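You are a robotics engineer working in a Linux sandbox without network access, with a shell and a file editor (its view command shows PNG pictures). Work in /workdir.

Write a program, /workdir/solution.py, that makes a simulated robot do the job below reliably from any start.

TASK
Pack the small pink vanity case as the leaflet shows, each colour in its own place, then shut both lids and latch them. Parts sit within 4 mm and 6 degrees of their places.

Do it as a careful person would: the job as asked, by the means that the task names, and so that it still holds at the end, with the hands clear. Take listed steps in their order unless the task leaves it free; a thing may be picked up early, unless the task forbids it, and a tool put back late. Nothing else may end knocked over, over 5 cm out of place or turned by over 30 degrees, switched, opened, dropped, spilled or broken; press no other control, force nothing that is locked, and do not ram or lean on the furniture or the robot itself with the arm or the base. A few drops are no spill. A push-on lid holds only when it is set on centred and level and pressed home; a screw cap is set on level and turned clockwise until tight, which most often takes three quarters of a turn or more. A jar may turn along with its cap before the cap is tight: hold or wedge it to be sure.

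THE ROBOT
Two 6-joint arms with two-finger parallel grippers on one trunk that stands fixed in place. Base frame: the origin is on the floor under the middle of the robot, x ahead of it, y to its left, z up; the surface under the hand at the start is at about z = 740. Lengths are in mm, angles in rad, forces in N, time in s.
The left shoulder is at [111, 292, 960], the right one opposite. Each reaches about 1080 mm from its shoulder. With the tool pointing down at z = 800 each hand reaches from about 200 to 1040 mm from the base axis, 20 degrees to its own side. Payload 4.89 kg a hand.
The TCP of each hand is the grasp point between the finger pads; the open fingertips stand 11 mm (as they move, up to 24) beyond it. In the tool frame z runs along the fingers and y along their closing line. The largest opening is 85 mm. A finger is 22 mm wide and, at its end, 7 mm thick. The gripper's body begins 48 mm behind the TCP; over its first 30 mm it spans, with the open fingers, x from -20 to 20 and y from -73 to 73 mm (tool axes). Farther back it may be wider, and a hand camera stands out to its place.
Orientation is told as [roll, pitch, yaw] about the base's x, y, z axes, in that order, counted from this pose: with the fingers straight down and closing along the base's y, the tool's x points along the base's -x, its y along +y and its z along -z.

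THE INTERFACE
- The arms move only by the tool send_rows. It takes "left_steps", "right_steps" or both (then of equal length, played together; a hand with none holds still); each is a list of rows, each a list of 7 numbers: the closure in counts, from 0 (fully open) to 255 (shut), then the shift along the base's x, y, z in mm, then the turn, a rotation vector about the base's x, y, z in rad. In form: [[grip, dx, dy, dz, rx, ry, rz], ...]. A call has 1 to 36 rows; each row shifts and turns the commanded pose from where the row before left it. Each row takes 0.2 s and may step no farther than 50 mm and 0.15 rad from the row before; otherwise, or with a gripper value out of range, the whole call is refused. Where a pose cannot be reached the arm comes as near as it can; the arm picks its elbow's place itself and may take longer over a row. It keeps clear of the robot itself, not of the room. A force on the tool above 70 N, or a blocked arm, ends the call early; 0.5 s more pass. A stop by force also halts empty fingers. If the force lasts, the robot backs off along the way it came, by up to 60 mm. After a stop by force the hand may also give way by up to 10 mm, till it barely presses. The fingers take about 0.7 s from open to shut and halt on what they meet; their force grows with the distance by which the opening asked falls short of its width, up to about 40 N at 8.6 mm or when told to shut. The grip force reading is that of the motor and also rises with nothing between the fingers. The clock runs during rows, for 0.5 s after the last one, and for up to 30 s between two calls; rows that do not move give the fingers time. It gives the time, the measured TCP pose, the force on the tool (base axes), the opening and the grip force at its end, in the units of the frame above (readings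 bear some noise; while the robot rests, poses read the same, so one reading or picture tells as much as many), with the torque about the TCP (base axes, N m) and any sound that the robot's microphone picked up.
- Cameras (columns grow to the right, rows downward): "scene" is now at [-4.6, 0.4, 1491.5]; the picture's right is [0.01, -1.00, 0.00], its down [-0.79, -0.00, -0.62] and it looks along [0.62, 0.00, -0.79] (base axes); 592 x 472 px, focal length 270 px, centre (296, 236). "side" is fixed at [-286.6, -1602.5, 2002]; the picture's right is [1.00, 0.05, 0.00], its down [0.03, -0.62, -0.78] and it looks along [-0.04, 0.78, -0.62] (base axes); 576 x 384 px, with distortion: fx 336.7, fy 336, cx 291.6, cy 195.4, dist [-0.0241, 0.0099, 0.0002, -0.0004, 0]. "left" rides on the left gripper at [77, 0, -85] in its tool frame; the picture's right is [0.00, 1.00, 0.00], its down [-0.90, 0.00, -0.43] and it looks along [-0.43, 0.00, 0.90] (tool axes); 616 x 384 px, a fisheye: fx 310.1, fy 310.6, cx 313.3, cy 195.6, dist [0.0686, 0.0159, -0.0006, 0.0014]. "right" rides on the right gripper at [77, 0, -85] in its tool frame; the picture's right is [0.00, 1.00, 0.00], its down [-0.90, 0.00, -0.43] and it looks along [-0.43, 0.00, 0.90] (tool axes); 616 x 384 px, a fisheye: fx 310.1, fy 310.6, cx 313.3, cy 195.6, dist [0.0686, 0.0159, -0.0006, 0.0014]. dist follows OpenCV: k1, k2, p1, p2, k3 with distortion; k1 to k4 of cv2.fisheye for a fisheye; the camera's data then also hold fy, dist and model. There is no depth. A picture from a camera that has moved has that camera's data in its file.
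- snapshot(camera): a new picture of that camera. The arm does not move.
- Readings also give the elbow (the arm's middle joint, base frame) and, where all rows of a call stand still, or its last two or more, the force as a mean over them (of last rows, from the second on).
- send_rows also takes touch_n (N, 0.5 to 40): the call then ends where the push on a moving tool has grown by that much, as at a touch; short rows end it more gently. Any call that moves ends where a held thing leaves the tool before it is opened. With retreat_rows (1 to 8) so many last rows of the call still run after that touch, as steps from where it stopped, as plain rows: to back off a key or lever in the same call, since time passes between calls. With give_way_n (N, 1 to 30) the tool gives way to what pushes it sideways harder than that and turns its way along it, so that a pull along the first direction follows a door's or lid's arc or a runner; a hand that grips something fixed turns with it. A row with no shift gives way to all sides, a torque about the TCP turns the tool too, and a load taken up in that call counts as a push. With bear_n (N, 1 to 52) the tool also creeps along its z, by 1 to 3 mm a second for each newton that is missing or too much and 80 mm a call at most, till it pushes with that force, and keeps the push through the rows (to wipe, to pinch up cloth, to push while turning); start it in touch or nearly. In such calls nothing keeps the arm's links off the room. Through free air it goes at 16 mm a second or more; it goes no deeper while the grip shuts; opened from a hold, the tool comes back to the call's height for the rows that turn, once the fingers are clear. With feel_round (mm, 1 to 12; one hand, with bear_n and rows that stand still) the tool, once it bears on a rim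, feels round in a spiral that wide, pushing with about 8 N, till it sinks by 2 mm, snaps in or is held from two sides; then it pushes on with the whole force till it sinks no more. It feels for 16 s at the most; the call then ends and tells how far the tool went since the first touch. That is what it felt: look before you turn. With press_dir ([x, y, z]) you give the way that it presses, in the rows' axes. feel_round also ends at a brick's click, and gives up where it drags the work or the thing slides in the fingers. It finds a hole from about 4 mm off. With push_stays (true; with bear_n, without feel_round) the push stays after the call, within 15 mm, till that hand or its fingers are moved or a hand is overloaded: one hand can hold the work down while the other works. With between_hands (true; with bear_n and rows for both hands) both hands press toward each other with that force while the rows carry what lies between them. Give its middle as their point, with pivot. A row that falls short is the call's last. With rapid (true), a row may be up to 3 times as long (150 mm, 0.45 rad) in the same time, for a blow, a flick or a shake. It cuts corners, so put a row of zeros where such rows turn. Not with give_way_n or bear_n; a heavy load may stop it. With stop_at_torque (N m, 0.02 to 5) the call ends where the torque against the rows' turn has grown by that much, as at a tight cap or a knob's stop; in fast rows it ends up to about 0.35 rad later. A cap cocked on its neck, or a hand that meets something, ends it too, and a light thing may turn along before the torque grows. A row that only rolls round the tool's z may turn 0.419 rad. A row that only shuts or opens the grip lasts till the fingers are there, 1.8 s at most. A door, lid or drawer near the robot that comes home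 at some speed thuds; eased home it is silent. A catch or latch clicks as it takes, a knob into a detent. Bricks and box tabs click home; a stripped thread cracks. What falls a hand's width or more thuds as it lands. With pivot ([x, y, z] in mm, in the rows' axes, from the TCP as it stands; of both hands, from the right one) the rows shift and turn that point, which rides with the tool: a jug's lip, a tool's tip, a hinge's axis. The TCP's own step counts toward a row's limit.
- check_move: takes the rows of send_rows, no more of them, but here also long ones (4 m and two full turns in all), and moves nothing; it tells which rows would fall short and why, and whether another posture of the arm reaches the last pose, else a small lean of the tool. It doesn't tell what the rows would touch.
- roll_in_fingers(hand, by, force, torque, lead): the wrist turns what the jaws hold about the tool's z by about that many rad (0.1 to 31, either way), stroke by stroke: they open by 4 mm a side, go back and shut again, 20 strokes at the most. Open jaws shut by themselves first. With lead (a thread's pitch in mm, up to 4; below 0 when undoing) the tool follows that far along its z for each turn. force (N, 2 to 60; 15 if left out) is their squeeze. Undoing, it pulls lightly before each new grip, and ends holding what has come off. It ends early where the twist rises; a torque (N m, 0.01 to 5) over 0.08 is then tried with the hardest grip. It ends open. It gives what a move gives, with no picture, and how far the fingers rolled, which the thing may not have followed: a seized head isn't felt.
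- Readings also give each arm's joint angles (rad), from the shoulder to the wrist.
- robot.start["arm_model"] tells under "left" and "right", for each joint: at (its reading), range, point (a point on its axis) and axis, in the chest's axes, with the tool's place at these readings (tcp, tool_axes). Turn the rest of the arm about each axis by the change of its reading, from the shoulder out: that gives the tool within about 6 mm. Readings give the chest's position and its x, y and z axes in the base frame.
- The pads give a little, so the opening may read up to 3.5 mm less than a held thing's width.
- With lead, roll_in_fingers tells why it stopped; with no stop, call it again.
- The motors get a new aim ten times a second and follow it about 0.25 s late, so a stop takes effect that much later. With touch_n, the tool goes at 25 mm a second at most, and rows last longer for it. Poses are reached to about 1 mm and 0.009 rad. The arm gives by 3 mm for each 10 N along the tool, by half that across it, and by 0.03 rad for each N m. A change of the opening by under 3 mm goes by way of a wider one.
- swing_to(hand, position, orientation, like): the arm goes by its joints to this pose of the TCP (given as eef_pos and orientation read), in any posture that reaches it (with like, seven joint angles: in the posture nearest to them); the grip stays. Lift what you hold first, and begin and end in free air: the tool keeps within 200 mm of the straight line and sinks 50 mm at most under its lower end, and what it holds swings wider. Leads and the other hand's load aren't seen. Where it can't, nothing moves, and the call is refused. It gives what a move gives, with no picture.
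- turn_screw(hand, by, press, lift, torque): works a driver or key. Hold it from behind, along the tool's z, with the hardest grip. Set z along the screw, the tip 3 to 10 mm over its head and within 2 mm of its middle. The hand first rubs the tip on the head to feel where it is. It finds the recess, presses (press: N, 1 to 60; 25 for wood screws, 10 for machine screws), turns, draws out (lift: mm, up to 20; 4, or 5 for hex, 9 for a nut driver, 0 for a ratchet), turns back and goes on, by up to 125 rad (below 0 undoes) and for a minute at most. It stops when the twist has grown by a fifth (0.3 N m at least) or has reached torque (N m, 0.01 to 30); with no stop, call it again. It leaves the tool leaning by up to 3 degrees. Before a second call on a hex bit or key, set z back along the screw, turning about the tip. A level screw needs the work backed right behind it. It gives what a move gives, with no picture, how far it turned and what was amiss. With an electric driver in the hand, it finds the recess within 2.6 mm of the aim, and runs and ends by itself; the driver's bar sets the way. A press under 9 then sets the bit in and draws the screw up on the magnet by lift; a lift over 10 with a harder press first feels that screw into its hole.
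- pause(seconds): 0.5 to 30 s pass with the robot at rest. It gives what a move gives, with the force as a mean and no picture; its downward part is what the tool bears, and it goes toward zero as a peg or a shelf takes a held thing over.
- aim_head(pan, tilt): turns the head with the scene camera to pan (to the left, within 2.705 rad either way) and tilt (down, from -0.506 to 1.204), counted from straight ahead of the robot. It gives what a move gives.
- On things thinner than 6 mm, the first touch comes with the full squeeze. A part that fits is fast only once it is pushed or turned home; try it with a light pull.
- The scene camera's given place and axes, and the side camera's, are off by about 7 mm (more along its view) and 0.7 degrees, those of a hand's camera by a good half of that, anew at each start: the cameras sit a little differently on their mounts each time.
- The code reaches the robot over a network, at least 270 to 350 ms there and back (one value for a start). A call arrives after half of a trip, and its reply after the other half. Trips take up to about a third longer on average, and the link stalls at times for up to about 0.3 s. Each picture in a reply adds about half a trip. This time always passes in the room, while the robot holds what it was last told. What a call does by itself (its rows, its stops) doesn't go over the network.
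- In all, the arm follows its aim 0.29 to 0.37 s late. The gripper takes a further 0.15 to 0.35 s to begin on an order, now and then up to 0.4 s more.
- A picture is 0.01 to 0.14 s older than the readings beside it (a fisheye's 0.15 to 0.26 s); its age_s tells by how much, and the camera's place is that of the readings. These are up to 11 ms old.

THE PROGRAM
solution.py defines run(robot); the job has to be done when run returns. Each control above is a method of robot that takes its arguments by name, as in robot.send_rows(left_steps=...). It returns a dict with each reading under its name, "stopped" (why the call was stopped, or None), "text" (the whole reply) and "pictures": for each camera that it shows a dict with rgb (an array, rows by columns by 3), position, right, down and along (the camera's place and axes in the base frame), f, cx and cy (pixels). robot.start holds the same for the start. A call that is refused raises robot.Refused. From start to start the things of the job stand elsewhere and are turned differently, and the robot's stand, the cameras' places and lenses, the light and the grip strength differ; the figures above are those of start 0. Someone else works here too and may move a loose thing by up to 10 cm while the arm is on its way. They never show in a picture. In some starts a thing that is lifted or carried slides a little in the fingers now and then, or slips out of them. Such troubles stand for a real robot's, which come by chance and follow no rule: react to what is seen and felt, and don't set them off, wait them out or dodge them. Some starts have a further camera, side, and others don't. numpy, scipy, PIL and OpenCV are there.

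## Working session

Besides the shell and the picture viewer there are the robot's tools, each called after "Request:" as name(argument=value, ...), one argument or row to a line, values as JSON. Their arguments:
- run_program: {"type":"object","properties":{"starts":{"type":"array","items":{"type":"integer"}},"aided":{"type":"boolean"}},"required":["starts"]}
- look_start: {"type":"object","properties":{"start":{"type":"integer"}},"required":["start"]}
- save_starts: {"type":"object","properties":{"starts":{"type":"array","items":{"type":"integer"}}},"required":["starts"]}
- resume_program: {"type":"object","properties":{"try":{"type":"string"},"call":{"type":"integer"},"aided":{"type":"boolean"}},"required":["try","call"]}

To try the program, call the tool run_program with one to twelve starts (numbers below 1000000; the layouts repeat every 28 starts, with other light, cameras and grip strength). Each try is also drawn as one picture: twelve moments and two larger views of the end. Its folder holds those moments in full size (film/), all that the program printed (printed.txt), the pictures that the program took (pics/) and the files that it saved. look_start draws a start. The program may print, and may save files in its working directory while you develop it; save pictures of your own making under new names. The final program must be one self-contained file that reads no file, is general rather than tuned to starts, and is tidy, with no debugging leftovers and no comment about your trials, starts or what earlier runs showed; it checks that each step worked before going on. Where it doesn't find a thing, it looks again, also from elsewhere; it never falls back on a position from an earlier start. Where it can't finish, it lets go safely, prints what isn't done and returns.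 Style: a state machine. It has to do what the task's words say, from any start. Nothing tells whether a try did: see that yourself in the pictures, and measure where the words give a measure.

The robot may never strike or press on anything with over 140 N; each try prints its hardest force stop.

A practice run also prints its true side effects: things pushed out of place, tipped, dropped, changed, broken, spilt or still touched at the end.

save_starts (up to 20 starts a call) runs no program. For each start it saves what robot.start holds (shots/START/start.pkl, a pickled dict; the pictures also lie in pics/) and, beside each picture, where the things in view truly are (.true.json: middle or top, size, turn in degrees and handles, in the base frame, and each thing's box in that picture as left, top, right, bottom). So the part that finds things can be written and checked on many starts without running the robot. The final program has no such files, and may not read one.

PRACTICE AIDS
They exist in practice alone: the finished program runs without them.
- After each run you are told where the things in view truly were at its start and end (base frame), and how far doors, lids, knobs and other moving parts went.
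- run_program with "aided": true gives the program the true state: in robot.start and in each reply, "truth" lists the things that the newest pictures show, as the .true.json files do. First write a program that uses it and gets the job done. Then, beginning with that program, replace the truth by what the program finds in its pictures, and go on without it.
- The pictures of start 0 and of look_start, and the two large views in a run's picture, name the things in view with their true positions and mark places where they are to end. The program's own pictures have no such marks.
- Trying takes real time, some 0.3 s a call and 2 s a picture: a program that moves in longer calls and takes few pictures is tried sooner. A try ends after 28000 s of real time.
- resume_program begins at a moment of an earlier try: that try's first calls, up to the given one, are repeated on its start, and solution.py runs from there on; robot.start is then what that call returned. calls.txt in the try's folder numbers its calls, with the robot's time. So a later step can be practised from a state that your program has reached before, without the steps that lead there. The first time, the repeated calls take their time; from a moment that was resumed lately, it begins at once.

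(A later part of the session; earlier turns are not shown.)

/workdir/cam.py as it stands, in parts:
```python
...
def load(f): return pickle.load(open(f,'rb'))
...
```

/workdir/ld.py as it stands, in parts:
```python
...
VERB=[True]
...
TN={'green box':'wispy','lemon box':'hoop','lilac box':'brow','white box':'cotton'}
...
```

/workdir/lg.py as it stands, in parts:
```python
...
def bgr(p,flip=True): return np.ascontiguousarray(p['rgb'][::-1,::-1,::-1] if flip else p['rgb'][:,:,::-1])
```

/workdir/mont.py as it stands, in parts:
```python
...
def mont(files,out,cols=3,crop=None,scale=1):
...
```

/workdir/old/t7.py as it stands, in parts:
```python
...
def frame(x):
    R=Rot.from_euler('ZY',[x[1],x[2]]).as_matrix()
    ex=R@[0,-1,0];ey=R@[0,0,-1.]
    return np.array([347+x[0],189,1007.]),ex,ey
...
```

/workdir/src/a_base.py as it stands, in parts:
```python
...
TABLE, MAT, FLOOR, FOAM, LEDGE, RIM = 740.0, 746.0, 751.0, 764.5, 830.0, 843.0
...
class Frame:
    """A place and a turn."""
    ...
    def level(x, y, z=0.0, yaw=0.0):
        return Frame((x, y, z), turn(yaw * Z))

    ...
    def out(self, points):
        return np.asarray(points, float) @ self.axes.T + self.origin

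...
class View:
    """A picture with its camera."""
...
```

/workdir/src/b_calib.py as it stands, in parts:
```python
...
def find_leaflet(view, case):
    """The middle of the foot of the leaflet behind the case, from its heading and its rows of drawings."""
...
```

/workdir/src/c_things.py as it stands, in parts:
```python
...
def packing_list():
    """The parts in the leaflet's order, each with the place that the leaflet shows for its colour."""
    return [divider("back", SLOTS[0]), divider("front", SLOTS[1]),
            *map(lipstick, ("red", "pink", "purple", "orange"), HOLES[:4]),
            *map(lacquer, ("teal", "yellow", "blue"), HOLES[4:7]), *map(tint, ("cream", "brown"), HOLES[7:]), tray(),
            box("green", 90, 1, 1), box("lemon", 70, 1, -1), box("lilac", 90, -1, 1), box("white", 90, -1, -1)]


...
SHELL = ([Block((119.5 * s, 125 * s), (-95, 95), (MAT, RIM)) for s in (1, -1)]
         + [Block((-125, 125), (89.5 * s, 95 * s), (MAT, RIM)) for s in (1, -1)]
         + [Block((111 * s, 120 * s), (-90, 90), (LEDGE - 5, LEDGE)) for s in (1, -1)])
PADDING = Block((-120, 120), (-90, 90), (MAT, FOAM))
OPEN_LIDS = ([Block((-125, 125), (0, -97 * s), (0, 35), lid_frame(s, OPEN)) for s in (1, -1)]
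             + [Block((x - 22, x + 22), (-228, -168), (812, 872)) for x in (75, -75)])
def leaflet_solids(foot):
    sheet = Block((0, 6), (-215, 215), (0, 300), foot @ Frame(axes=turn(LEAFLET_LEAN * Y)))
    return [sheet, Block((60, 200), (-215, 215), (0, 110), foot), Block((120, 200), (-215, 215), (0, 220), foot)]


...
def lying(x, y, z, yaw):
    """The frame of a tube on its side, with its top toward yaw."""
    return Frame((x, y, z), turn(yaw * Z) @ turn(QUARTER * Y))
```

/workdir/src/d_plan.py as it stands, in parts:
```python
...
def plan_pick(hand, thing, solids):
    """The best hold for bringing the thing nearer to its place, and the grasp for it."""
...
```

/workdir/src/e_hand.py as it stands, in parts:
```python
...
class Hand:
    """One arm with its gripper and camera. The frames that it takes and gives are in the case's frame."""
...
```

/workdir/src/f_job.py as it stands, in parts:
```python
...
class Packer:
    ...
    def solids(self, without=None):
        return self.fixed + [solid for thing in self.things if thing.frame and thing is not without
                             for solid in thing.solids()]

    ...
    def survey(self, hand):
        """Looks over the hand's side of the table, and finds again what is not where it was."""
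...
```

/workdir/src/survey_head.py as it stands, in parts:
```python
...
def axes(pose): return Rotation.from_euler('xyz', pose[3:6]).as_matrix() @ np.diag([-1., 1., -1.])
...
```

```bash
cd /workdir && cat src/f_job.py src/tap.py
```

```text
# Camera poses (x, y, z, slant, yaw) for the left hand. The right hand takes their mirror images.
FOAM_VIEWS = [(70, 100, 1050, 0.44, -1.9), (-70, 100, 1050, 0.44, -1.2), (-50, 0, 1080, 0.25, 0),
              (-15, 0, 975, 0.15, 0), (0, -30, 1080, 0.2, QUARTER)]
TABLE_VIEWS = {
    "left": [(-20, 200, 1110, 0.35, QUARTER), (-220, 60, 1090, 0.3, 0.6), (-220, 340, 1090, 0.4, 0),
             (50, 330, 1110, 0.35, 0), (130, 480, 1100, 0.3, -0.7), (-60, 500, 1090, 0.4, -QUARTER)],
    "right": [(50, 420, 1090, 0.3, -QUARTER), (30, 460, 1080, 0.4, -0.9), (-170, 350, 1100, 0.4, 0)]}
WATCH_VIEW = (-150, 400, 1090, 1.05, -1.2)
AREAS = {"left": ((-230, 400), (-130, 650)), "right": ((-230, 280), (-580, -110))}
TRAVEL_FLOOR = 830.0
ENTRY = {"divider": RIM - FLOOR, "tube": FOAM - FLOOR, "tray": RIM - LEDGE, "box": 20.0}


class Packer:
    """The state machine. Each state is a method that returns the next state, or None at the end."""

    def __init__(self, robot):
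        self.robot = robot
        self.left, self.right = Hand(robot, "left"), Hand(robot, "right")
        self.things = packing_list()
        self.fixed = [*SHELL, PADDING, *OPEN_LIDS]
        self.thing = self.hand = self.held = self.grasp = self.goal = None
        self.to_case = False
        self.tries = collections.Counter()
        self.to_do = ["left lid", "right lid", "back latch", "front latch"]

    def run(self):
        state = self.find_case
        while state:
            dev("==", state.__name__, self.thing.name if self.thing else "")
            state = state()

    # ---- what the states share

    def may_try(self, what, most):
        self.tries[what] += 1
        return self.tries[what] <= most

    def hand_for(self, thing):
        return self.right if thing.kind in ("divider", "tray") else self.left

    def other(self, hand):
        return self.left if hand is self.right else self.right

    def solids(self, without=None):
        return self.fixed + [solid for thing in self.things if thing.frame and thing is not without
                             for solid in thing.solids()]

    def blockers(self, without=None):
        return [solid for solid in self.solids(without) if isinstance(solid, Block)]

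    def travel(self, hand, goal):
        return hand.travel(goal, Room(self.solids(self.thing), TRAVEL_FLOOR))

    def aim_camera(self, hand, view):
        x, y, z, slant, yaw = view
        self.travel(hand, camera_at(x, y * hand.outward, z, slant, yaw * hand.outward))

    def stand_by(self, hand):
        hand.grip(85, wait=False)
        self.aim_camera(hand, WATCH_VIEW)

    def survey(self, hand):
        """Looks over the hand's side of the table, and finds again what is not where it was."""
        hand.grip(85, wait=False)
        views = []
        for view in TABLE_VIEWS[hand.side]:
            self.aim_camera(hand, view)
            views.append(hand.look())
        blockers = [BODY, *OPEN_LIDS]
        loose = [thing for thing in self.things if not thing.packed and self.hand_for(thing) is hand]
        for thing in loose:
            if thing.frame and thing.match(views, thing.frame, blockers)[0][0] < 0.7 * thing.score:
                thing.frame = None
        for thing in sorted(loose, key=lambda thing: (thing.telling[1] in ("gold", "white"), thing.kind == "tube")):
            if not thing.frame:
                thing.score, frame = locate(thing, views, AREAS[hand.side], blockers, [BODY] + self.solids())
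                thing.frame = frame if thing.score > 0.2 else None
                dev("found", thing, hand, frame, thing.score)

    # ---- getting to know the scene

    def find_case(self):
        for hand in (self.left, self.right):
            hand.move(hand.aim.shifted(40 * Z), tool_at((520, 560 * hand.outward, 1100)))
        for head in (None, (0.0, 0.9), (0.25, 0.8), (-0.3, 0.8), (0.0, 1.1)):
            if head:
                self.robot.aim_head(pan=head[0], tilt=head[1])
            view = View(self.robot.snapshot(camera="scene")["pictures"]["scene"])
            case = find_case(view)
            foot = case and find_leaflet(view, case)
            if foot:
                self.fixed += leaflet_solids(foot)
                for hand in (self.left, self.right):
                    hand.set_case(case)
                return self.calibrate
        print("The case and its leaflet were not found.")
        return self.finish

    def calibrate(self):
        hand = self.left if self.left.gain is None else self.right
        views = []
        for view in FOAM_VIEWS:
            self.aim_camera(hand, view)
            views.append(View(hand.picture()))
        fit = calibrate(views, hand.case)
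        if not fit:
            self.stand_by(hand)
            return self.calibrate if self.may_try("calibrate", 2) else self.finish
        hand.set_case(fit[0])
        hand.mount, hand.gain = fit[1], foam_gain(views, fit[0])
        self.survey(hand)
        self.stand_by(hand)
        return self.calibrate if hand is self.left else self.choose

    # ---- packing

    def choose(self):
        self.thing = next((thing for thing in self.things if not thing.packed), None)
        hand = self.hand_for(self.thing) if self.thing else self.left
        if self.hand not in (None, hand):
            self.stand_by(self.hand)
        self.hand = hand
        if not self.thing:
            return self.shut_lid
        if not self.may_try(self.thing, 8):
            return self.finish
        return self.approach if self.thing.frame else self.search

    def search(self):
        self.thing.frame = None
        self.survey(self.hand)
        return self.choose

    def approach(self):
        hand, thing = self.hand, self.thing
        self.grasp = plan_pick(hand, thing, self.solids(thing))
        if not self.grasp:
            return self.finish
        tool, opening, _ = self.grasp
        above, back = hover(tool)
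        hand.grip(opening, wait=False)
        self.travel(hand, above)
        score, frame = settle(thing, [hand.look()], [thing.frame], self.blockers(thing), 0)
        dev("hover", thing, hand, frame, score, frame.origin - thing.frame.origin)
        if score < 0.2 or np.linalg.norm(frame.origin - thing.frame.origin) > 5:
            return self.search
        if hand.move(back, tool, step=5, touch=5):
            hand.move(back, above, step=15)
            return self.search
        return self.lift

    def lift(self):
        hand, thing = self.hand, self.thing
        tool, opening, shift = self.grasp
        hand.grip()
        dev("grip", hand.opening, hand.reply[hand.side + "_finger_force"], hand.tool.origin - tool.origin)
        if not -4.5 < hand.opening - thing.width < 2.5:
            hand.grip(opening)
            hand.move(*hover(tool)[::-1], step=15)
            return self.search
        self.held = tool.inverse() @ thing.frame
        hand.load = self.held.out(thing.surface)
        away = tool.shifted(3 * Z + shift)
        up = away.shifted(Z * max(0, TRAVEL_FLOOR + 12 - away.out(np.r_[hand.load, gripper(40)])[:, 2].min()))
        if hand.move(tool.shifted(3 * Z), away, up, step=20):
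            return self.recover
        return self.carry

    def plan_goal(self):
        for stage in range(3):
            plan = plan_set_down(self.hand, self.thing, self.held, Room(self.solids(self.thing), TABLE), stage)
            if plan:
                self.goal, self.to_case = plan[1], stage == 0
                return True
        return False

    def carry(self):
        hand = self.hand
        if not self.plan_goal():
            return self.finish
        above = self.goal.shifted(Z * (RIM + 22 - self.goal.out(hand.load)[:, 2].min()))
        return self.recover if self.travel(hand, above) else self.measure

    def measure(self):
        """Sees with both hands' cameras how the thing sits in the fingers."""
        hand, thing = self.hand, self.thing
        views, tool = [hand.look(), self.other(hand).look()], hand.tool
        blockers = self.blockers(thing) + hand.fingers()
        frame = tool @ self.held
        frame = thing.refine(views, frame, blockers, (6, 1, 8, 0.015, 0.2, 0.015), tool.axes, (8, 5, 3, 2))
        scores = [thing.match([view], frame, blockers)[0][0] for view in views]
        held = tool.inverse() @ frame
        dev("held", thing, hand, frame, np.array(scores), held.origin - self.held.origin,
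            Rotation.from_matrix(held.axes @ self.held.axes.T).as_rotvec() * 1000, hand.opening)
        self.held, hand.load = held, held.out(thing.surface)
        goal = self.goal
        place = thing.place if self.to_case else goal @ self.held
        self.goal = min(tool_frames(thing, place, held), key=lambda tool: np.linalg.norm(tool.axes - goal.axes))
        return self.insert

    def insert(self):
        hand, thing, goal = self.hand, self.thing, self.goal
        entry = goal.shifted(Z * (6 + (ENTRY[thing.kind] if self.to_case else 4)))
        if hand.move(goal.shifted(Z * (hand.aim.origin - goal.origin)[2]), entry, step=20):
            return self.recover
        foot = self.held.out(-thing.half[2] * Z)
        hand.trim(entry, foot)
        start = hand.aim
        offsets = [np.zeros(3)] + [far * way for far in (1.2, 2.4) for way in circle(6)]
        for offset in offsets:
            top = start.shifted(offset)
            stopped = hand.move(top, top.shifted(goal.origin - entry.origin - 4 * Z), step=3, touch=6)
            left = hand.tool.out(foot) - goal.out(foot)
            dev("insert", offset, left, np.array(hand.reply[hand.side + "_ft_force"]), np.array(hand.reply[hand.side + "_moment"]))
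            if left[2] < 4:
                return self.release
            if hand.move(top, step=10):
                break
        return self.finish

    def release(self):
        hand, thing = self.hand, self.thing
        thing.frame = thing.place if self.to_case else self.goal @ self.held
        hand.grip(thing.width + thing.slack)
        hand.load = np.zeros((0, 3))
        hand.move(hand.aim.shifted(30 * Z), step=8)
        hand.grip(85, wait=False) if False else None
        hand.move(hand.aim.shifted(Z * max(40, 915 - hand.aim.origin[2])))
        return self.check

    def check(self):
        hand, thing = self.hand, self.thing
        hand.grip(70)
        score, frame = settle(thing, [hand.look()], [thing.frame], self.blockers(thing), 0)
        dev("check", thing, hand, frame, score, frame.origin - thing.frame.origin)
        thing.packed = self.to_case
        return self.choose

    def recover(self):
        hand = self.hand
        dev("recover", hand.opening)
        hand.look()
        self.other(hand).look()
        hand.load = np.zeros((0, 3))
        return self.search

    # ---- closing the case

    def shut_lid(self):
        hand = self.left if "left lid" in self.to_do else self.right
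        side = hand.outward

        def pushing(angle, height=34.0):
            """Shut fingertips on the lid's outer face, near its free edge."""
            lid = lid_frame(side, angle)
            tool = tool_at((0, 0, 0), -np.clip(angle - 1.3, 0, 1), -side * QUARTER)
            height += 11 * abs(lid.axes[:, 2] @ tool.axes[:, 0])
            return tool.shifted(lid.out((0, -84 * side, height)) - fingertip(0) * tool.axes[:, 2])

        if self.hand is not hand:
            self.stand_by(self.hand)
        self.hand = hand
        hand.grip(wait=False)
        start = pushing(OPEN, 46)
        self.travel(hand, start.shifted((0, 45 * side, 10)))
        hand.move(start, *map(pushing, span(OPEN - 0.15, 0.07, 0.1)), step=8)
        hand.move(pushing(0, 30), step=0.6, touch=5)
        dev("lid", hand.tool.origin)
        if abs(hand.tool.origin[2] - pushing(0).origin[2]) < 2.5:
            self.to_do.remove(hand.side + " lid")
            self.fixed.remove(OPEN_LIDS[hand is self.right])
        hand.move(hand.aim.shifted(100 * Z))
        if hand.side + " lid" in self.to_do:
            return self.finish
        return self.shut_lid if hand is self.left else self.latch

    def latch(self):
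        hand, name = self.right, self.to_do[0]
        x = 75 if name == "back latch" else -75
        start, over, down, home = (tool_at((x, y, z), 0, QUARTER) for y, z in ((-80, 939), (-10, 939), (14, 922), (14, 908)))
        hand.move(start.shifted(60 * Z), start.shifted(15 * Z))
        hand.move(start, over, down, step=5)
        heard = hand.reply["text"]
        hand.move(home, step=1, touch=10)
        heard += hand.reply["text"]
        dev("latch", hand.tool.origin, "click" in heard)
        self.to_do.remove(name)
        hand.move(hand.aim.shifted(85 * Z))
        return self.latch if self.to_do else self.finish

    def finish(self):
        for hand in (self.left, self.right):
            if hand.gain is not None:
                self.stand_by(hand)
        undone = [thing.name for thing in self.things if not thing.packed] + self.to_do
        print("Not done: " + ", ".join(undone) if undone else "The case is packed, shut and latched.")


def run(robot):
    Packer(robot).run()


# ---- development logging (not part of the final program) ----
import pickle as _pk, time as _tm, traceback as _tb
_LOG = None
_TN={'green box':'wispy','lemon box':'hoop','lilac box':'brow','white box':'cotton'}
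def _err(t,hand,f):
    if f is None: return 'NONE'
    o='at %s'%np.array2string(f.origin,precision=1,suppress_small=True)
    key=_TN.get(t.name) or [w for w in('lip','nail','tint','tray','divider') if w in t.name][0]
    c=[x for x in _LOG.truth or [] if key in x['name']]
    if not c: return o
    C=np.round(hand.case.origin/50-[.66,.1,0])*50+[33,5,0]
    tr=min(c,key=lambda x:np.linalg.norm(x['centre']-C-f.origin))
    tilt=np.degrees(np.arccos(np.clip(f.axes[2,2],-1,1)))
    dy=0 if t.kind=='tube' else wrap(np.degrees(f.yaw)-tr['yaw']-(90 if t.kind=='box' else 0),180)
    return o+' ERR %s tilt %.1f/%d dyaw %.1f'%(np.array2string(f.origin+C-tr['centre'],precision=1,suppress_small=True),tilt,tr['tilt'],dy)
def dev(*a):
    if not _LOG: return
    if len(a)>3 and isinstance(a[1],Thing): a=(a[0],a[1].name,_err(*a[1:4]))+a[4:]
    _LOG.note(' '.join(np.array2string(x, precision=2 if abs(x).max()<5 else 1, suppress_small=True, max_line_width=200) if isinstance(x, np.ndarray) else ('%.2f' % x if isinstance(x, (float,np.floating)) else str(x)) for x in a))
class _Tap:
    def __init__(s, robot):
        s.r = robot; s.start = robot.start; s.Refused = robot.Refused; s.f = open('log.pkl', 'wb'); s.txt = open('dev.txt', 'w'); s.n = 0; s.lastpic = -5; s.t = 0; s.truth = robot.start.get('truth'); s.cpu = _tm.process_time()
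        s.put('start', {}, robot.start)
    def note(s, t):
        s.txt.write('[%d %.0f] %s\n' % (s.n, s.t, t)); s.txt.flush()
    def put(s, name, k, r):
        r2 = dict(r); r2['pictures'] = {c: dict(p, rgb=cv2.imencode('.png', p['rgb'])[1]) for c, p in (r.get('pictures') or {}).items()}
        _pk.dump((s.n, name, k, r2), s.f); s.f.flush(); s.t = r.get('t', s.t)
        if r.get('truth') and r['pictures']:
            s.truth = r['truth'] + (s.truth if s.lastpic == s.n - 1 else []); s.lastpic = s.n
    def __getattr__(s, name):
        def call(**k):
            c = _tm.process_time() - s.cpu
            if c > 2: s.note('cpu %.1f' % c)
            r = getattr(s.r, name)(**k); s.n += 1; s.put(name, k, r)
            if r.get('stopped'): s.note('STOP ' + str(r['stopped'])[:110])
            for l in r.get('text', '').split('\n'):
                if l.startswith('heard'): s.note(l)
            s.cpu = _tm.process_time()
            return r
        return call
_run = run
def run(robot):
    global _LOG
    _LOG = _Tap(robot)
    try: _run(_LOG)
    except Exception:
        dev(_tb.format_exc()); raise
```

View /workdir/start0/pics/000_scene.png

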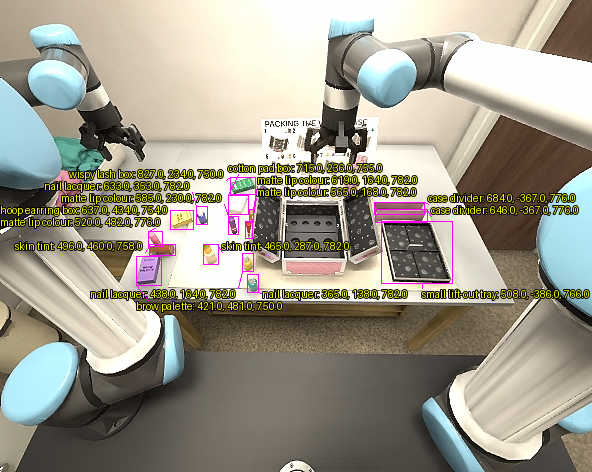

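```bash
cd /workdir && ls runs runs/015_start40 runs/015_start40/film shots | head -120; cat ld.py lg.py mont.py t8.py tl.py mk.sh
```

```text
runs:
002_start1
004_start0
005_start0
006_start0
007_start0
008_start0
009_start0
010_start0
010_start15
010_start28
011_start0
012_start0
013_start0
014_start28
014_start29
014_start30
014_start31
014_start32
014_start33
014_start34
014_start35
014_start36
014_start37
014_start38
014_start39
015_start40
015_start46

runs/015_start40:
calls.txt
dev.txt
film
film.png
log.pkl
pics
printed.txt
solution.py

runs/015_start40/film:
00_0s.png
01_19s.png
02_74s.png
03_107s.png
04_143s.png
05_189s.png
06_266s.png
07_334s.png
08_414s.png
09_517s.png
10_716s.png
11_813s.png

shots:
0
1
10
11
12
13
14
15
16
17
18
19
2
20
21
22
23
24
25
26
27
3
4
5
6
7
8
9
import glob,numpy as np,time,pickle,sys
from lg import *
from mont import mont
np.set_printoptions(precision=2,suppress=True,linewidth=200)
VERB=[True]
def dev(*a):
    if VERB[0]: print(*[('%.2f'%x if isinstance(x,float) else x) for x in a])
for f in sorted(glob.glob('/workdir/src/[a-s]_*.py')): exec(compile(open(f).read(),f,'exec'))
def data(s):
    S,T,st=survey(f'runs/014_start{s}'); cal=pickle.load(open('/workdir/cal.pkl','rb'))[s]; V={};G={}
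    for k,p in S.items():
        if k=='scene': continue
        o,yaw,m=cal['right' if k.startswith(('tray','calR','leaf')) else 'left']
        h='R' if k.startswith(('tray','calR','leaf')) else 'L'
        if h not in G: G[h]=foam_gain([View(S[f'cal{h}{i}']).correct(m) for i in range(4)],Frame.level(*o,yaw))
        V[k]=ColourView(p,m,Frame.level(*o,yaw),G[h],[b.moved(Frame.level(*o,yaw).inverse()@View(p).given@CAMERA.inverse()) for b in finger_solids(85)])
    true=np.round(o/50-[.66,.1,0])*50+[33,5,0]
    for t in T: t['c']=np.array(t['centre'])-true
    return V,T,S,true
def section(v,o,ex,ey,ur,vr,s=6,step=10,gam=1):
    us=np.arange(ur[0],ur[1],np.sign(ur[1]-ur[0])/s);vs=np.arange(vr[0],vr[1],np.sign(vr[1]-vr[0])/s)
    im=np.nan_to_num(v.sample(v.rgb,o+us[None,:,None]*ex+vs[:,None,None]*ey)); im=(255*(im/255)**gam).astype(np.uint8)[:,:,::-1].copy();ov=im.copy()
    for u in range(int(min(ur)//step*step),int(max(ur))+1,step):
        k=int((u-ur[0])*s*np.sign(ur[1]-ur[0]));cv2.line(ov,(k,0),(k,9999),(255,100,0));cv2.putText(im,str(u),(k-8,12),0,.35,(0,0,255))
    for u in range(int(min(vr)//step*step),int(max(vr))+1,step):
        k=int((u-vr[0])*s*np.sign(vr[1]-vr[0]));cv2.line(ov,(0,k),(9999,k),(255,100,0));cv2.putText(im,str(u),(0,k+4),0,.35,(0,0,255))
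    return cv2.addWeighted(im,.7,ov,.3,0)

def draw(v,things,frames=None,scale=1):
    im=cv2.resize(v.rgb[:,:,::-1].astype(np.uint8),None,fx=scale,fy=scale,interpolation=cv2.INTER_CUBIC)
    for i,t in enumerate(things):
        f=frames[i] if frames else t.frame
        if f is None: continue
        for u in v.project(f.out(t.outline(v,f)[0])):
            if abs(u).max()<2000: cv2.circle(im,tuple(int(round(c)) for c in (u+.5)*scale-.5),0 if scale<2 else 1,(255,0,0),-1)
    return im[::-1,::-1]
def items():
    P=packing_list(); return P[12:15]+P[2:9]+[P[10],P[9],P[15]]
TN={'green box':'wispy','lemon box':'hoop','lilac box':'brow','white box':'cotton'}
def errs(t,f,T):
    key=TN.get(t.name) or [w for w in('lip','nail','tint','tray','divider') if w in t.name][0]
    tr=min((x for x in T if key in x['name']),key=lambda x:np.linalg.norm(x['c']-f.origin))
    tilt=np.degrees(np.arccos(np.clip(f.axes[2,2],-1,1)))
    dy=0 if t.kind=='tube' else wrap(np.degrees(f.yaw)-tr['yaw']-(0 if key in('divider','tray') else 90),180)
    return np.r_[f.origin-tr['c'],tilt-tr['tilt'],dy]
import pickle,cv2,re,glob,numpy as np
def calls(d,decode=True):
    out=[]
    with open(d+'/log.pkl','rb') as f:
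        while True:
            try: n,name,k,r=pickle.load(f)
            except Exception: break
            if decode:
                for p in r['pictures'].values(): p['rgb']=cv2.imdecode(p['rgb'],1)
            out.append((n,name,k,r))
    return out
def survey(d):
    C=calls(d); S={}
    for l in open(d+'/dev.txt'):
        m=re.match(r'\[(\d+) \d+\] PIC (.*)',l)
        if m:
            r=C[int(m[1])+1][3]; p=list(r['pictures'].values())[0]; p['truth']=r.get('truth'); S[m[2]]=p
    T=[]
    for c in C[::-1]:
        for t in c[3].get('truth') or []:
            if 'tilt' in t and not any(o['name']==t['name'] and np.linalg.norm(np.subtract(o['centre'],t['centre']))<5 for o in T): T.append(t)
    return S,T,C[0][3]
def bgr(p,flip=True): return np.ascontiguousarray(p['rgb'][::-1,::-1,::-1] if flip else p['rgb'][:,:,::-1])
import sys,cv2,numpy as np
def mont(files,out,cols=3,crop=None,scale=1):
    ims=[]
    for f in files:
        im=cv2.imread(f) if isinstance(f,str) else f
        if crop: im=im[crop[1]:crop[3],crop[0]:crop[2]]
        if scale!=1: im=cv2.resize(im,None,fx=scale,fy=scale,interpolation=cv2.INTER_CUBIC)
        ims.append(im)
    h=max(i.shape[0] for i in ims);w=max(i.shape[1] for i in ims)
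    rows=(len(ims)+cols-1)//cols
    M=np.zeros((rows*h,cols*w,3),np.uint8)
    for k,i in enumerate(ims):
        M[k//cols*h:k//cols*h+i.shape[0],k%cols*w:k%cols*w+i.shape[1]]=i
    cv2.imwrite(out,M)
if __name__=='__main__':
    mont(sys.argv[4:],sys.argv[1],int(sys.argv[2]),None,float(sys.argv[3]))
from ld import *
import json
class Rb: pass
def fixed(leaf):
    sheet=Block((0,6),(-215,215),(0,300),leaf@Frame(axes=turn(LEAFLET_LEAN*Y)))
    return WALLS+list(LIDS.values())+LATCHES+[Block((-120,120),(-90,90),(MAT,FOAM)),sheet,Block((60,200),(-215,215),(0,110),leaf),Block((120,200),(-215,215),(0,220),leaf)]
for s in map(int,sys.argv[1:]):
    st=pickle.load(open(f'shots/{s}/start.pkl','rb')); T={}
    for f in glob.glob(f'shots/{s}/pics/*.true.json'):
        for t in json.load(open(f))['things']: T[tuple(t['centre'])]=t
    T=list(T.values()); d=min((t['centre'] for t in T if 'divider' in t['name']),key=lambda c:c[0]); C=np.array([d[0]-113,d[1]+322,0])
    VERB[0]=False; sv=View(st['pictures']['scene']); leaf=find_leaflet(sv,Frame(C)) or Frame.level(220,0,TABLE)
    r=Rb(); r.start=st; H={k:Hand(r,k) for k in('left','right')}
    for h in H.values(): h.case=Frame(C)
    P=packing_list()
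    for t in P:
        key=TN.get(t.name) or [w for w in('lip','nail','tint','tray','divider') if w in t.name][0]
        c=[x for x in T if key in x['name']]
        if not c: continue
        x=c[0]; T.remove(x); p=x['centre']-C
        t.frame=lying(*p,np.radians(x['yaw'])) if x['tilt']>45 else Frame.level(*p,np.radians(x['yaw']-(90 if t.kind=='box' else 0)))
    out=[]; t0=time.time()
    for t in P:
        if t.frame is None: continue
        log=[]; sys.modules["ld"].dev=lambda *a: log.append(a)
        sol=fixed(leaf)+[q for o in P if o is not t and o.frame for q in o.solids()]
        g=plan_pick(H['right' if t.kind in('divider','tray') else 'left'],t,sol); a=log[-1]
        if g is None or a[2]>0 or a[3]>0 or a[4]>12 or np.abs(a[7][:2]).max()>1: out.append('    %s %s %s: '%(t.name,t.frame.origin,'lying' if t.frame.axes[2,2]<.5 else int(np.degrees(t.frame.yaw)))+' '.join('%.1f'%x if isinstance(x,float) else str(x) for x in a[2:]))
        t.frame=t.place
    print(s,C,leaf.origin[:2],'%.1fs'%(time.time()-t0)); print('\n'.join(out))
import sys,numpy as np
from lg import *
C=calls(sys.argv[1],False); keys=sys.argv[2].split(','); n0=int(sys.argv[3]) if len(sys.argv)>3 else 0; n1=int(sys.argv[4]) if len(sys.argv)>4 else 9999
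d=min((t['centre'] for c in C[:60] for t in c[3].get('truth') or [] if 'divider' in t['name']),key=lambda c:c[0]); O=np.array([d[0]-113,d[1]+322,0]); last=None
for n,name,k,r in C:
    if n0<=n<=n1 and r['pictures'] and r.get('truth'):
        s=[(t['name'][:12],(t['centre']-O).astype(int).tolist(),t.get('yaw'),t.get('tilt')) for t in r['truth'] if any(q in t['name'] for q in keys) and 'centre' in t]
        if s!=last: print(n,s)
        last=s
cd /workdir; cat src/[a-r]_*.py src/tap.py > solution.py; python -c "import ast;ast.parse(open('solution.py').read())"; wc -l solution.py
```

View /workdir/runs/015_start46/film.png

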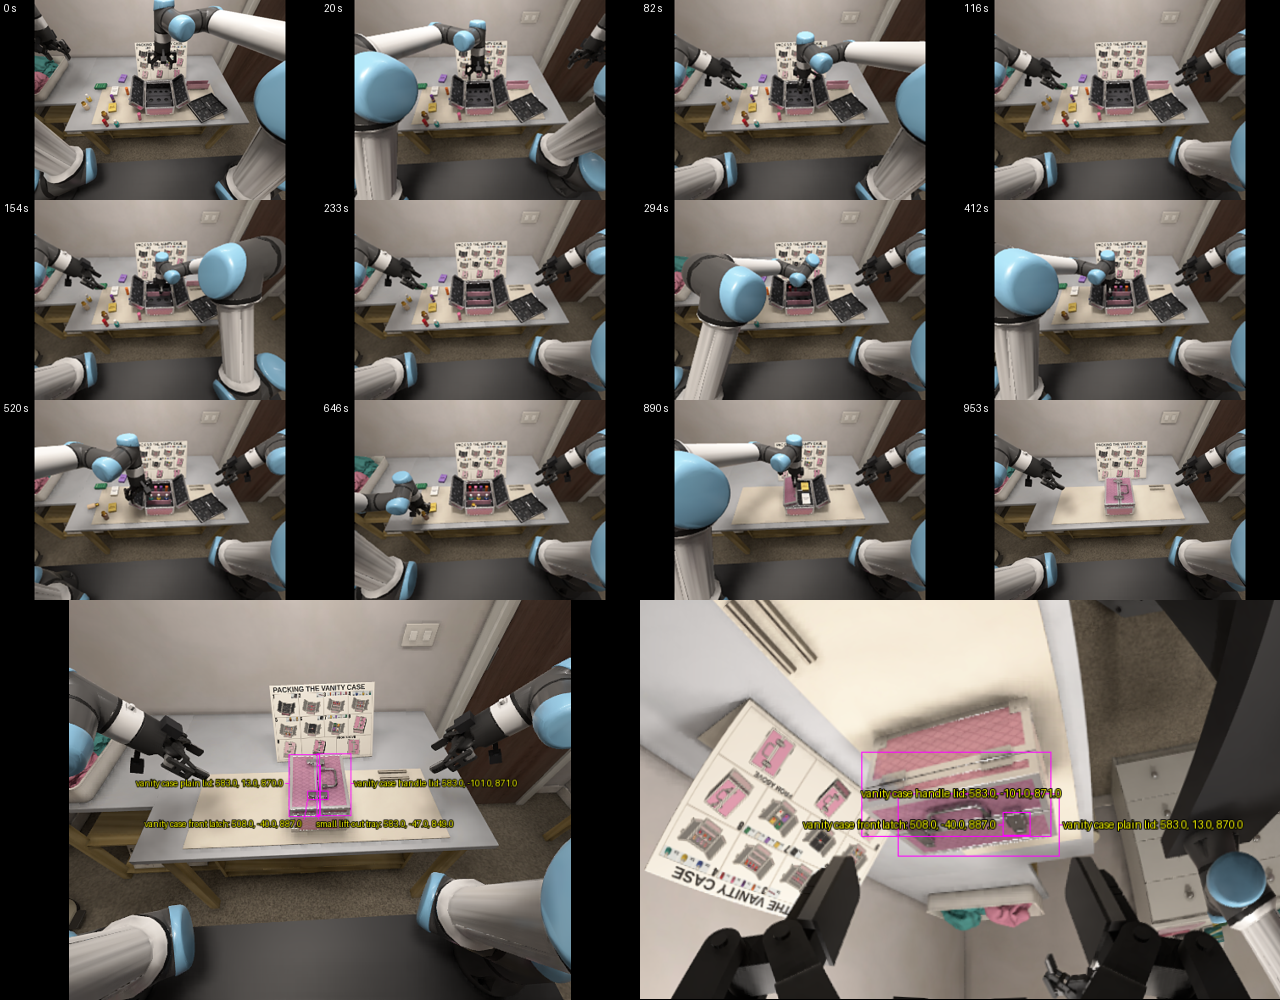

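```bash
cd /workdir && export OMP_NUM_THREADS=1 OPENBLAS_NUM_THREADS=1 && cat > tmp.py <<'E'
from ld import *
ims=[]
for s in (28,31,34,37):
    S,T,st=survey(f'runs/014_start{s}')
    k=[k for k in S if k.startswith('leaf')]
    print(k)
    ims.append(bgr(S[k[0]]))
mont(ims,'v/a.png',2,scale=1.3)
E
timeout 200 python tmp.py
```

```text
['leaf0']
['leaf0']
['leaf0']
['leaf0']
```

View /workdir/v/a.png

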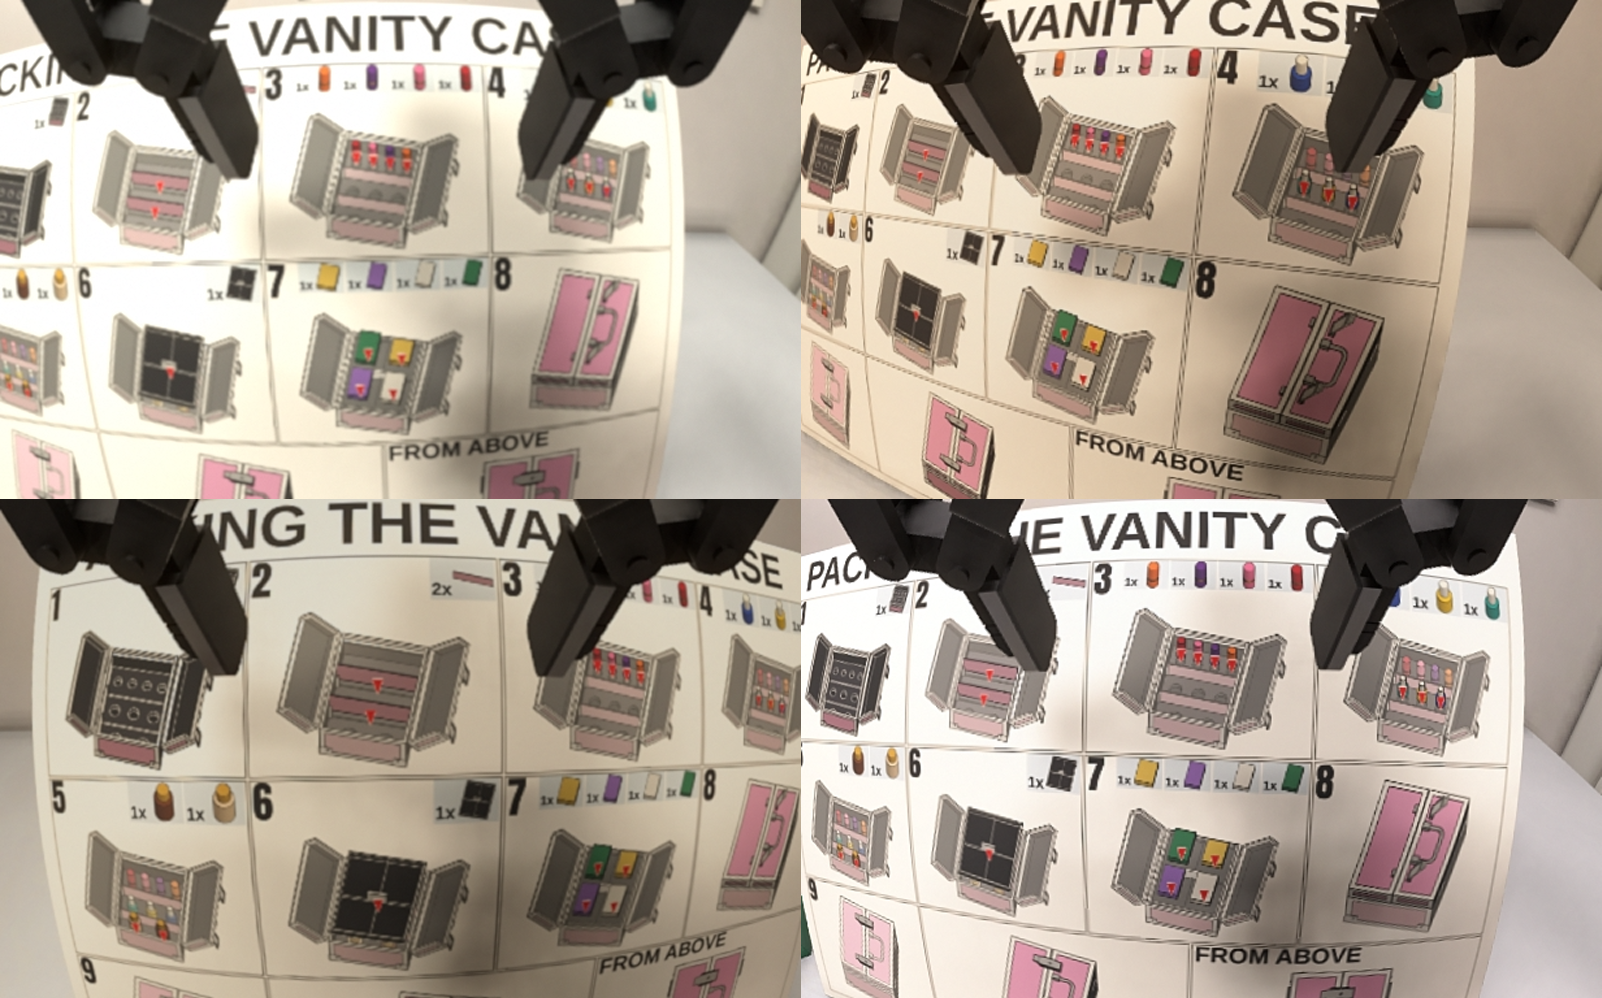

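```bash
cd /workdir && export OMP_NUM_THREADS=1 OPENBLAS_NUM_THREADS=1 && for s in 46 40; do grep -n -A200 '== approach tray' runs/015_start$s/dev.txt | grep -E 'insert \[|held|check [a-z]+ .*ERR|check tray|STOP|plan|grip' | cut -c1-210; done; python tl.py runs/015_start46 tray,hoop,wispy 270 400
```

```text
265-[294 678] plan tray 0 0.00 0.32 3.29 26 [ -0. -35.  14.]
268-[298 689] grip 5.90 42.80 [-0.78  0.68 -0.1 ]
271-[302 696] held tray at [ -0.9   1.  886.7] ERR [ 0.1 -0.   0.7] tilt 0.6/0 dyaw 0.4 [0.62 0.72] [-0.2   0.03 -1.91] [-1.1 -9.3 -1.3] 5.90
276-[307 707] STOP stopped in row 8 (right hand): the force on the tool changed by as much as was asked; the commanded pose now l
277-[307 707] insert [0. 0. 0.] [0.29 0.75 0.21] [-0.1  0.3  0.5] [ 0.29 -0.03  0.03]
279-[310 713] == check tray
280-[312 715] check tray at [  0.4   0.6 849.7] ERR [ 0.4 -0.4  0.7] tilt 0.3/0 dyaw 0.4 0.78 [ 0.42  0.63 -0.3 ]
283-[313 719] plan green box 0 0.00 0.63 9.11 72 [ 0.  0. 15.]
286-[317 734] grip 50.50 41.50 [ 1.42  1.62 -0.33]
289-[321 742] held green box at [ 58.3  44.1 872.6] ERR [ 1.3  1.1 -2.4] tilt 1.5/1 dyaw 0.6 [0.65 0.4 ] [1.46 1.41 1.15] [  9.6 -21.5 -11.3] 50.50
294-[326 752] insert [0. 0. 0.] [ 0.1  -0.1  -2.51] [-0.3  0.4  2.4] [ 0.05 -0.14 -0.01]
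297-[331 760] check green box at [ 57.8  41.  839.2] ERR [ 1.8  0.  -2.8] tilt 2.1/0 dyaw 0.4 0.63 [ 0.15 -1.29 -3.78]
300-[331 760] plan lemon box 0 0.00 0.07 9.16 72 [ 0.  0. 15.]
303-[335 774] grip 50.80 43.20 [ 1.94  0.31 -0.19]
306-[339 780] held lemon box at [ 58.5 -40.  873.1] ERR [ 0.5  1.  -0.9] tilt 0.5/0 dyaw 0.2 [0.7  0.52] [1.29 1.24 1.17] [ 0.5 -8.8 -5. ] 50.80
311-[344 791] STOP stopped in row 11 (left hand): the force on the tool changed by as much as was asked; the commanded pose now l
312-[344 791] insert [0. 0. 0.] [ 0.4  -0.58 -1.76] [ 0.9  0.2 -0.7] [-0.05 -0.01  0.02]
315-[349 799] check lemon box at [ 57.  -45.  841.8] ERR [ 0.  -0.  -0.2] tilt 0.7/0 dyaw 0.4 0.74 [-0.65 -2.74 -1.24]
318-[349 799] plan lilac box 0 0.00 0.07 9.15 72 [ 0.  0. 15.]
321-[353 813] grip 52.00 43.50 [ 0.15 -0.39  0.59]
324-[357 820] held lilac box at [-57.3  42.8 869.8] ERR [-0.3  0.8 -0.2] tilt 0.7/1 dyaw 0.1 [0.68 0.51] [0.3 0.7 5.7] [ 3.5  9.2 -2.4] 52.00
329-[362 831] STOP stopped in row 11 (left hand): the force on the tool changed by as much as was asked; the commanded pose now l
330-[362 831] insert [0. 0. 0.] [ 0.06 -0.55 -0.98] [-0.5  0.2  0.8] [-0.05  0.01 -0.02]
333-[367 838] check lilac box at [-57.6  41.7 842. ] ERR [ 0.4  0.7 -0. ] tilt 0.3/0 dyaw 0.1 0.78 [ 0.13 -0.55 -1.  ]
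336-[367 838] plan white box 0 0.00 0.01 9.21 72 [ 0.  0. 15.]
339-[371 852] grip 50.10 40.80 [-0.06  0.95  0.64]
342-[375 858] held white box at [-57.9 -40.2 874. ] ERR [ 0.1  1.8 -0. ] tilt 0.5/0 dyaw -0.1 [0.54 0.54] [-0.24  1.59  0.92] [-0.34 -3.94 -0.98] 50.10
347-[380 869] STOP stopped in row 11 (left hand): the force on the tool changed by as much as was asked; the commanded pose now l
348-[380 869] insert [0. 0. 0.] [ 0.31 -0.12 -1.43] [-0.3  0.2  0.7] [-0.02 -0.03 -0.04]
351-[385 876] check white box at [-56.9 -43.6 840.8] ERR [ 0.1  0.4 -1.2] tilt 1.3/0 dyaw -0.2 0.76 [ 0.82 -1.33 -2.18]
354-[389 896] STOP stopped in row 17 (left hand): the force on the tool changed by as much as was asked; the commanded pose now l
357-[395 918] STOP stopped in row 16 (right hand): the force on the tool changed by as much as was asked; the commanded pose now 
361-[399 932] STOP stopped in row 15 (right hand): the force on the tool changed by as much as was asked; the commanded pose now 
366-[403 946] STOP stopped in row 15 (right hand): the force on the tool changed by as much as was asked; the commanded pose now 
226-[240 524] plan tray 0 0.00 0.11 3.24 26 [ 0.  0. 15.]
229-[244 535] grip 5.90 41.10 [ 1.56 -1.27 -1.07]
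232-[248 542] held tray at [  0.9  -2.8 887.5] ERR [-0.1  0.2  0.5] tilt 0.6/0 dyaw 0.0 [0.61 0.72] [ 1.68 -0.3  -3.21] [-4.1 -8.1  0.9] 5.90
237-[253 552] STOP stopped in row 8 (right hand): the force on the tool changed by as much as was asked; the commanded pose now l
238-[253 552] insert [0. 0. 0.] [ 0.44 -0.7   0.02] [ 0.9 -0.2 -1. ] [ 0.    0.01 -0.01]
240-[256 558] == check tray
241-[258 560] check tray at [  0.4  -0.6 849.5] ERR [0.4 0.4 0.5] tilt 0.2/0 dyaw 0.1 0.78 [ 0.38 -0.62 -0.55]
244-[259 563] plan green box 0 0.00 0.59 9.09 72 [ 0.  0. 15.]
247-[263 575] grip 50.50 40.40 [ 0.48 -0.14  0.91]
250-[267 582] held green box at [ 59.4  44.9 873.2] ERR [ 0.4  0.9 -1.8] tilt 1.0/1 dyaw 0.6 [0.56 0.42] [-0.84  1.26  1.94] [  8.8 -14.  -10.2] 50.50
255-[272 592] STOP stopped in row 11 (left hand): the force on the tool changed by as much as was asked; the commanded pose now l
256-[272 592] insert [0. 0. 0.] [-0.11 -0.69 -2.14] [-0.8 -0.1 -0.6] [-0.02 -0.05  0.02]
259-[277 599] check green box at [ 58.1  40.9 839.1] ERR [ 1.1 -0.1 -2.9] tilt 2.0/0 dyaw -0.2 0.62 [ 0.36 -1.41 -3.94]
262-[277 599] plan lemon box 0 0.00 0.11 9.15 72 [ 0.  0. 15.]
265-[281 613] grip 50.70 40.50 [-0.53 -0.12  0.66]
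268-[285 620] held lemon box at [ 58.  -40.8 874.4] ERR [-0.   0.2 -0.6] tilt 0.3/0 dyaw 0.2 [0.64 0.51] [-1.15  1.08  1.96] [ 1.9 -7.  -4. ] 50.70
273-[290 629] insert [0. 0. 0.] [ 0.31  0.96 -1.87] [-0.4  0.8  3.4] [ 0.07 -0.15  0.  ]
276-[295 637] check lemon box at [ 57.8 -42.7 841.3] ERR [-0.2  0.3 -0.7] tilt 0.3/0 dyaw 0.0 0.76 [ 0.07 -0.4  -1.7 ]
279-[295 637] plan lilac box 0 9.20 8.37 9.09 72 [21.8  5.2 50.2]
282-[299 651] grip 51.80 41.70 [0.49 0.27 1.09]
285-[303 657] held lilac box at [-59.6  42.2 875.3] ERR [-0.6  0.2  0.3] tilt 1.6/0 dyaw -0.1 [0.62 0.47] [1.03 0.84 1.14] [-12.3 -28.3   0. ] 51.80
290-[308 667] STOP stopped in row 11 (left hand): the force on the tool changed by as much as was asked; the commanded pose now l
291-[308 667] insert [0. 0. 0.] [1.21 0.15 0.55] [0.5 0.9 0.2] [ 0.05 -0.05 -0.04]
294-[313 674] check lilac box at [-55.4  43.8 841.4] ERR [ 0.6 -0.2 -0.6] tilt 0.5/0 dyaw 0.0 0.72 [ 2.33  1.53 -1.59]
297-[313 674] plan white box 0 0.00 0.05 9.20 72 [ 0.  0. 15.]
303-[327 700] plan white box 0 0.00 0.01 9.20 72 [ 0.  0. 15.]
307-[331 715] grip 51.00 41.10 [-0.55  1.69  0.17]
310-[335 722] held white box at [-57.2 -40.  873.8] ERR [ 0.8 -0.  -1.2] tilt 0.5/0 dyaw 0.2 [0.59 0.39] [-1.35  0.57  0.77] [  4.4 -14.8   1.5] 51.00
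315-[340 731] insert [0. 0. 0.] [-0.25 -0.59 -1.59] [-0.2 -0.1  3.2] [-0.05 -0.17  0.01]
318-[345 739] check white box at [-59.  -44.6 842.3] ERR [-0.   0.4  0.3] tilt 0.8/0 dyaw 0.4 0.65 [-1.35 -2.28 -0.71]
321-[349 758] STOP stopped in row 14 (left hand): the force on the tool changed by as much as was asked; the commanded pose now l
324-[355 779] STOP stopped in row 13 (right hand): the force on the tool changed by as much as was asked; the commanded pose now 
328-[359 793] STOP stopped in row 15 (right hand): the force on the tool changed by as much as was asked; the commanded pose now 
332-[363 806] STOP stopped in row 13 (right hand): the force on the tool changed by as much as was asked; the commanded pose now 
275 [('small lift-o', [4, -668, 766], 23.0, 0), ('wispy lash b', [244, 141, 755], 175.0, 6), ('hoop earring', [25, 9, 756], -82.0, 0)]
301 [('small lift-o', [73, -321, 886], 90.0, 0), ('wispy lash b', [244, 141, 755], 175.0, 6), ('hoop earring', [25, 9, 756], -82.0, 0)]
312 [('small lift-o', [74, -321, 849], 90.0, 0), ('wispy lash b', [244, 141, 755], 175.0, 6), ('hoop earring', [25, 9, 756], -82.0, 0)]
320 [('small lift-o', [74, -321, 849], 90.0, 0), ('wispy lash b', [131, -279, 875], 90.0, 1), ('hoop earring', [25, 9, 756], -82.0, 0)]
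331 [('small lift-o', [74, -321, 849], 90.0, 0), ('wispy lash b', [130, -281, 842], 89.0, 0), ('hoop earring', [25, 9, 756], -82.0, 0)]
338 [('small lift-o', [74, -321, 849], 90.0, 0), ('wispy lash b', [130, -281, 842], 89.0, 0), ('hoop earring', [132, -363, 874], -90.0, 0)]
349 [('small lift-o', [75, -325, 849], 90.0, 0), ('wispy lash b', [131, -285, 842], 89.0, 0), ('hoop earring', [131, -367, 842], -91.0, 0)]
```

```bash
cd /workdir && export OMP_NUM_THREADS=1 OPENBLAS_NUM_THREADS=1 && cat > lay.py <<'E'
from ld import *
import json,ld
class Rb: pass
def layout(s):
    st=pickle.load(open(f'shots/{s}/start.pkl','rb')); T={}
    for f in glob.glob(f'shots/{s}/pics/*.true.json'):
        for t in json.load(open(f))['things']: T[tuple(t['centre'])]=t
    T=list(T.values()); d=min((t['centre'] for t in T if 'divider' in t['name']),key=lambda c:c[0]); C=np.array([d[0]-113,d[1]+322,0])
    VERB[0]=False; sv=View(st['pictures']['scene']); leaf=find_leaflet(sv,Frame(C)) or Frame.level(220,0,TABLE)
    r=Rb(); r.start=st; H={k:Hand(r,k) for k in('left','right')}
    for h in H.values(): h.case=Frame(C)
    P=packing_list()
    for t in P:
        key=TN.get(t.name) or [w for w in('lip','nail','tint','tray','divider') if w in t.name][0]
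        c=[x for x in T if key in x['name']]
        if not c: continue
        x=c[0]; T.remove(x); p=x['centre']-C
        t.frame=lying(*p,np.radians(x['yaw'])) if x['tilt']>45 else Frame.level(*p,np.radians(x['yaw']-(90 if t.kind=='box' else 0)))
    return H,P,[*SHELL,PADDING,*OPEN_LIDS]+leaflet_solids(leaf),C,leaf
E
cat > t8.py <<'E'
from lay import *
for s in map(int,sys.argv[1:]):
    H,P,F,C,leaf=layout(s); out=[]; t0=time.time()
    for t in P:
        if t.frame is None: continue
        log=[]; ld.dev=lambda *a: log.append(a)
        sol=F+[q for o in P if o is not t and o.frame for q in o.solids()]
        g=plan_pick(H['right' if t.kind in('divider','tray') else 'left'],t,sol); a=log[-1]
        if g is None or a[2]>1: out.append('    %s %s %s: '%(t.name,t.frame.origin,'lying' if t.frame.axes[2,2]<.5 else int(np.degrees(t.frame.yaw)))+' '.join('%.1f'%x if isinstance(x,float) else str(x) for x in a[2:]))
        t.frame=t.place
    print(s,C,leaf.origin[:2],'%.1fs'%(time.time()-t0),sum(t.frame is not None for t in P)); 
    if out: print('\n'.join(out))
E
(timeout 550 python t8.py $(seq 0 13) > o1.txt &  timeout 550 python t8.py $(seq 14 27) > o2.txt; wait); cat o1.txt o2.txt
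```

```text
0 [533. -45.   0.] [218.91 -29.71] 9.7s 16
    brown skin tint [-37. 505. 758.] lying: NONE
1 [483. -45.   0.] [222.18   2.9 ] 7.7s 16
2 [583. -95.   0.] [225.18   0.  ] 6.4s 16
3 [583. -45.   0.] [234.45  35.71] 10.6s 16
4 [433. -45.   0.] [200.64 -98.14] 10.8s 16
5 [ 533. -145.    0.] [212.64 -68.52] 9.1s 16
6 [633.   5.   0.] [200.91 -98.14] 7.7s 16
7 [483. -95.   0.] [182.09 -62.52] 7.7s 16
8 [583. -45.   0.] [231.18 -95.33] 6.8s 16
9 [483.   5.   0.] [215.91 -23.81] 6.6s 16
10 [583. -95.   0.] [231.18  -8.9 ] 7.3s 16
    pink lip colour [-143.  486.  751.] lying: NONE
11 [583. -45.   0.] [225.18 -17.81] 8.5s 16
12 [533.   5.   0.] [252.45   6.  ] 5.8s 16
13 [483. -95.   0.] [206.36  38.71] 7.2s 16
    orange lip colour [ 59. 491. 751.] lying: NONE
14 [ 483. -145.    0.] [252.73  44.62] 8.9s 16
15 [533. -45.   0.] [246.45 -50.62] 8.3s 16
    brown skin tint [-17. 494. 757.] lying: 2 15.7 0.3 1.9 44 [ 0.  0. 15.]
16 [483.   5.   0.] [271.   -38.62] 7.2s 16
    lemon box [ 27. 231. 756.] -166: NONE
    lilac box [329. 227. 750.] 0: NONE
17 [433. -45.   0.] [240.45  35.71] 7.1s 16
    purple lip colour [-124.  492.  751.] lying: NONE
    orange lip colour [213. 269. 751.] lying: NONE
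    lemon box [-68. 219. 756.] -15: NONE
18 [583. -45.   0.] [246.45 -38.71] 9.2s 16
19 [483. -95.   0.] [209.64   0.  ] 7.1s 16
    orange lip colour [-147.  494.  751.] lying: NONE
    blue nail lacquer [236. 393. 754.] lying: 2 15.7 0.9 3.6 36 [ 0.  0. 15.]
20 [633. -45.   0.] [262.   -8.9] 8.5s 16
21 [ 533. -145.    0.] [237.73 -20.81] 10.8s 16
    green box [-12. 240. 756.] 178: NONE
22 [583.  55.   0.] [228.18 -23.9 ] 5.7s 16
    lemon box [-14. 235. 756.] 5: NONE
23 [433. -45.   0.] [231.18  80.33] 10.2s 16
24 [633. -45.   0.] [252.73 -32.71] 6.0s 16
25 [483.  55.   0.] [185.09  38.62] 10.7s 16
26 [483. -45.   0.] [218.91 -41.62] 7.7s 16
27 [483. -45.   0.] [280.27  20.81] 8.0s 16
```

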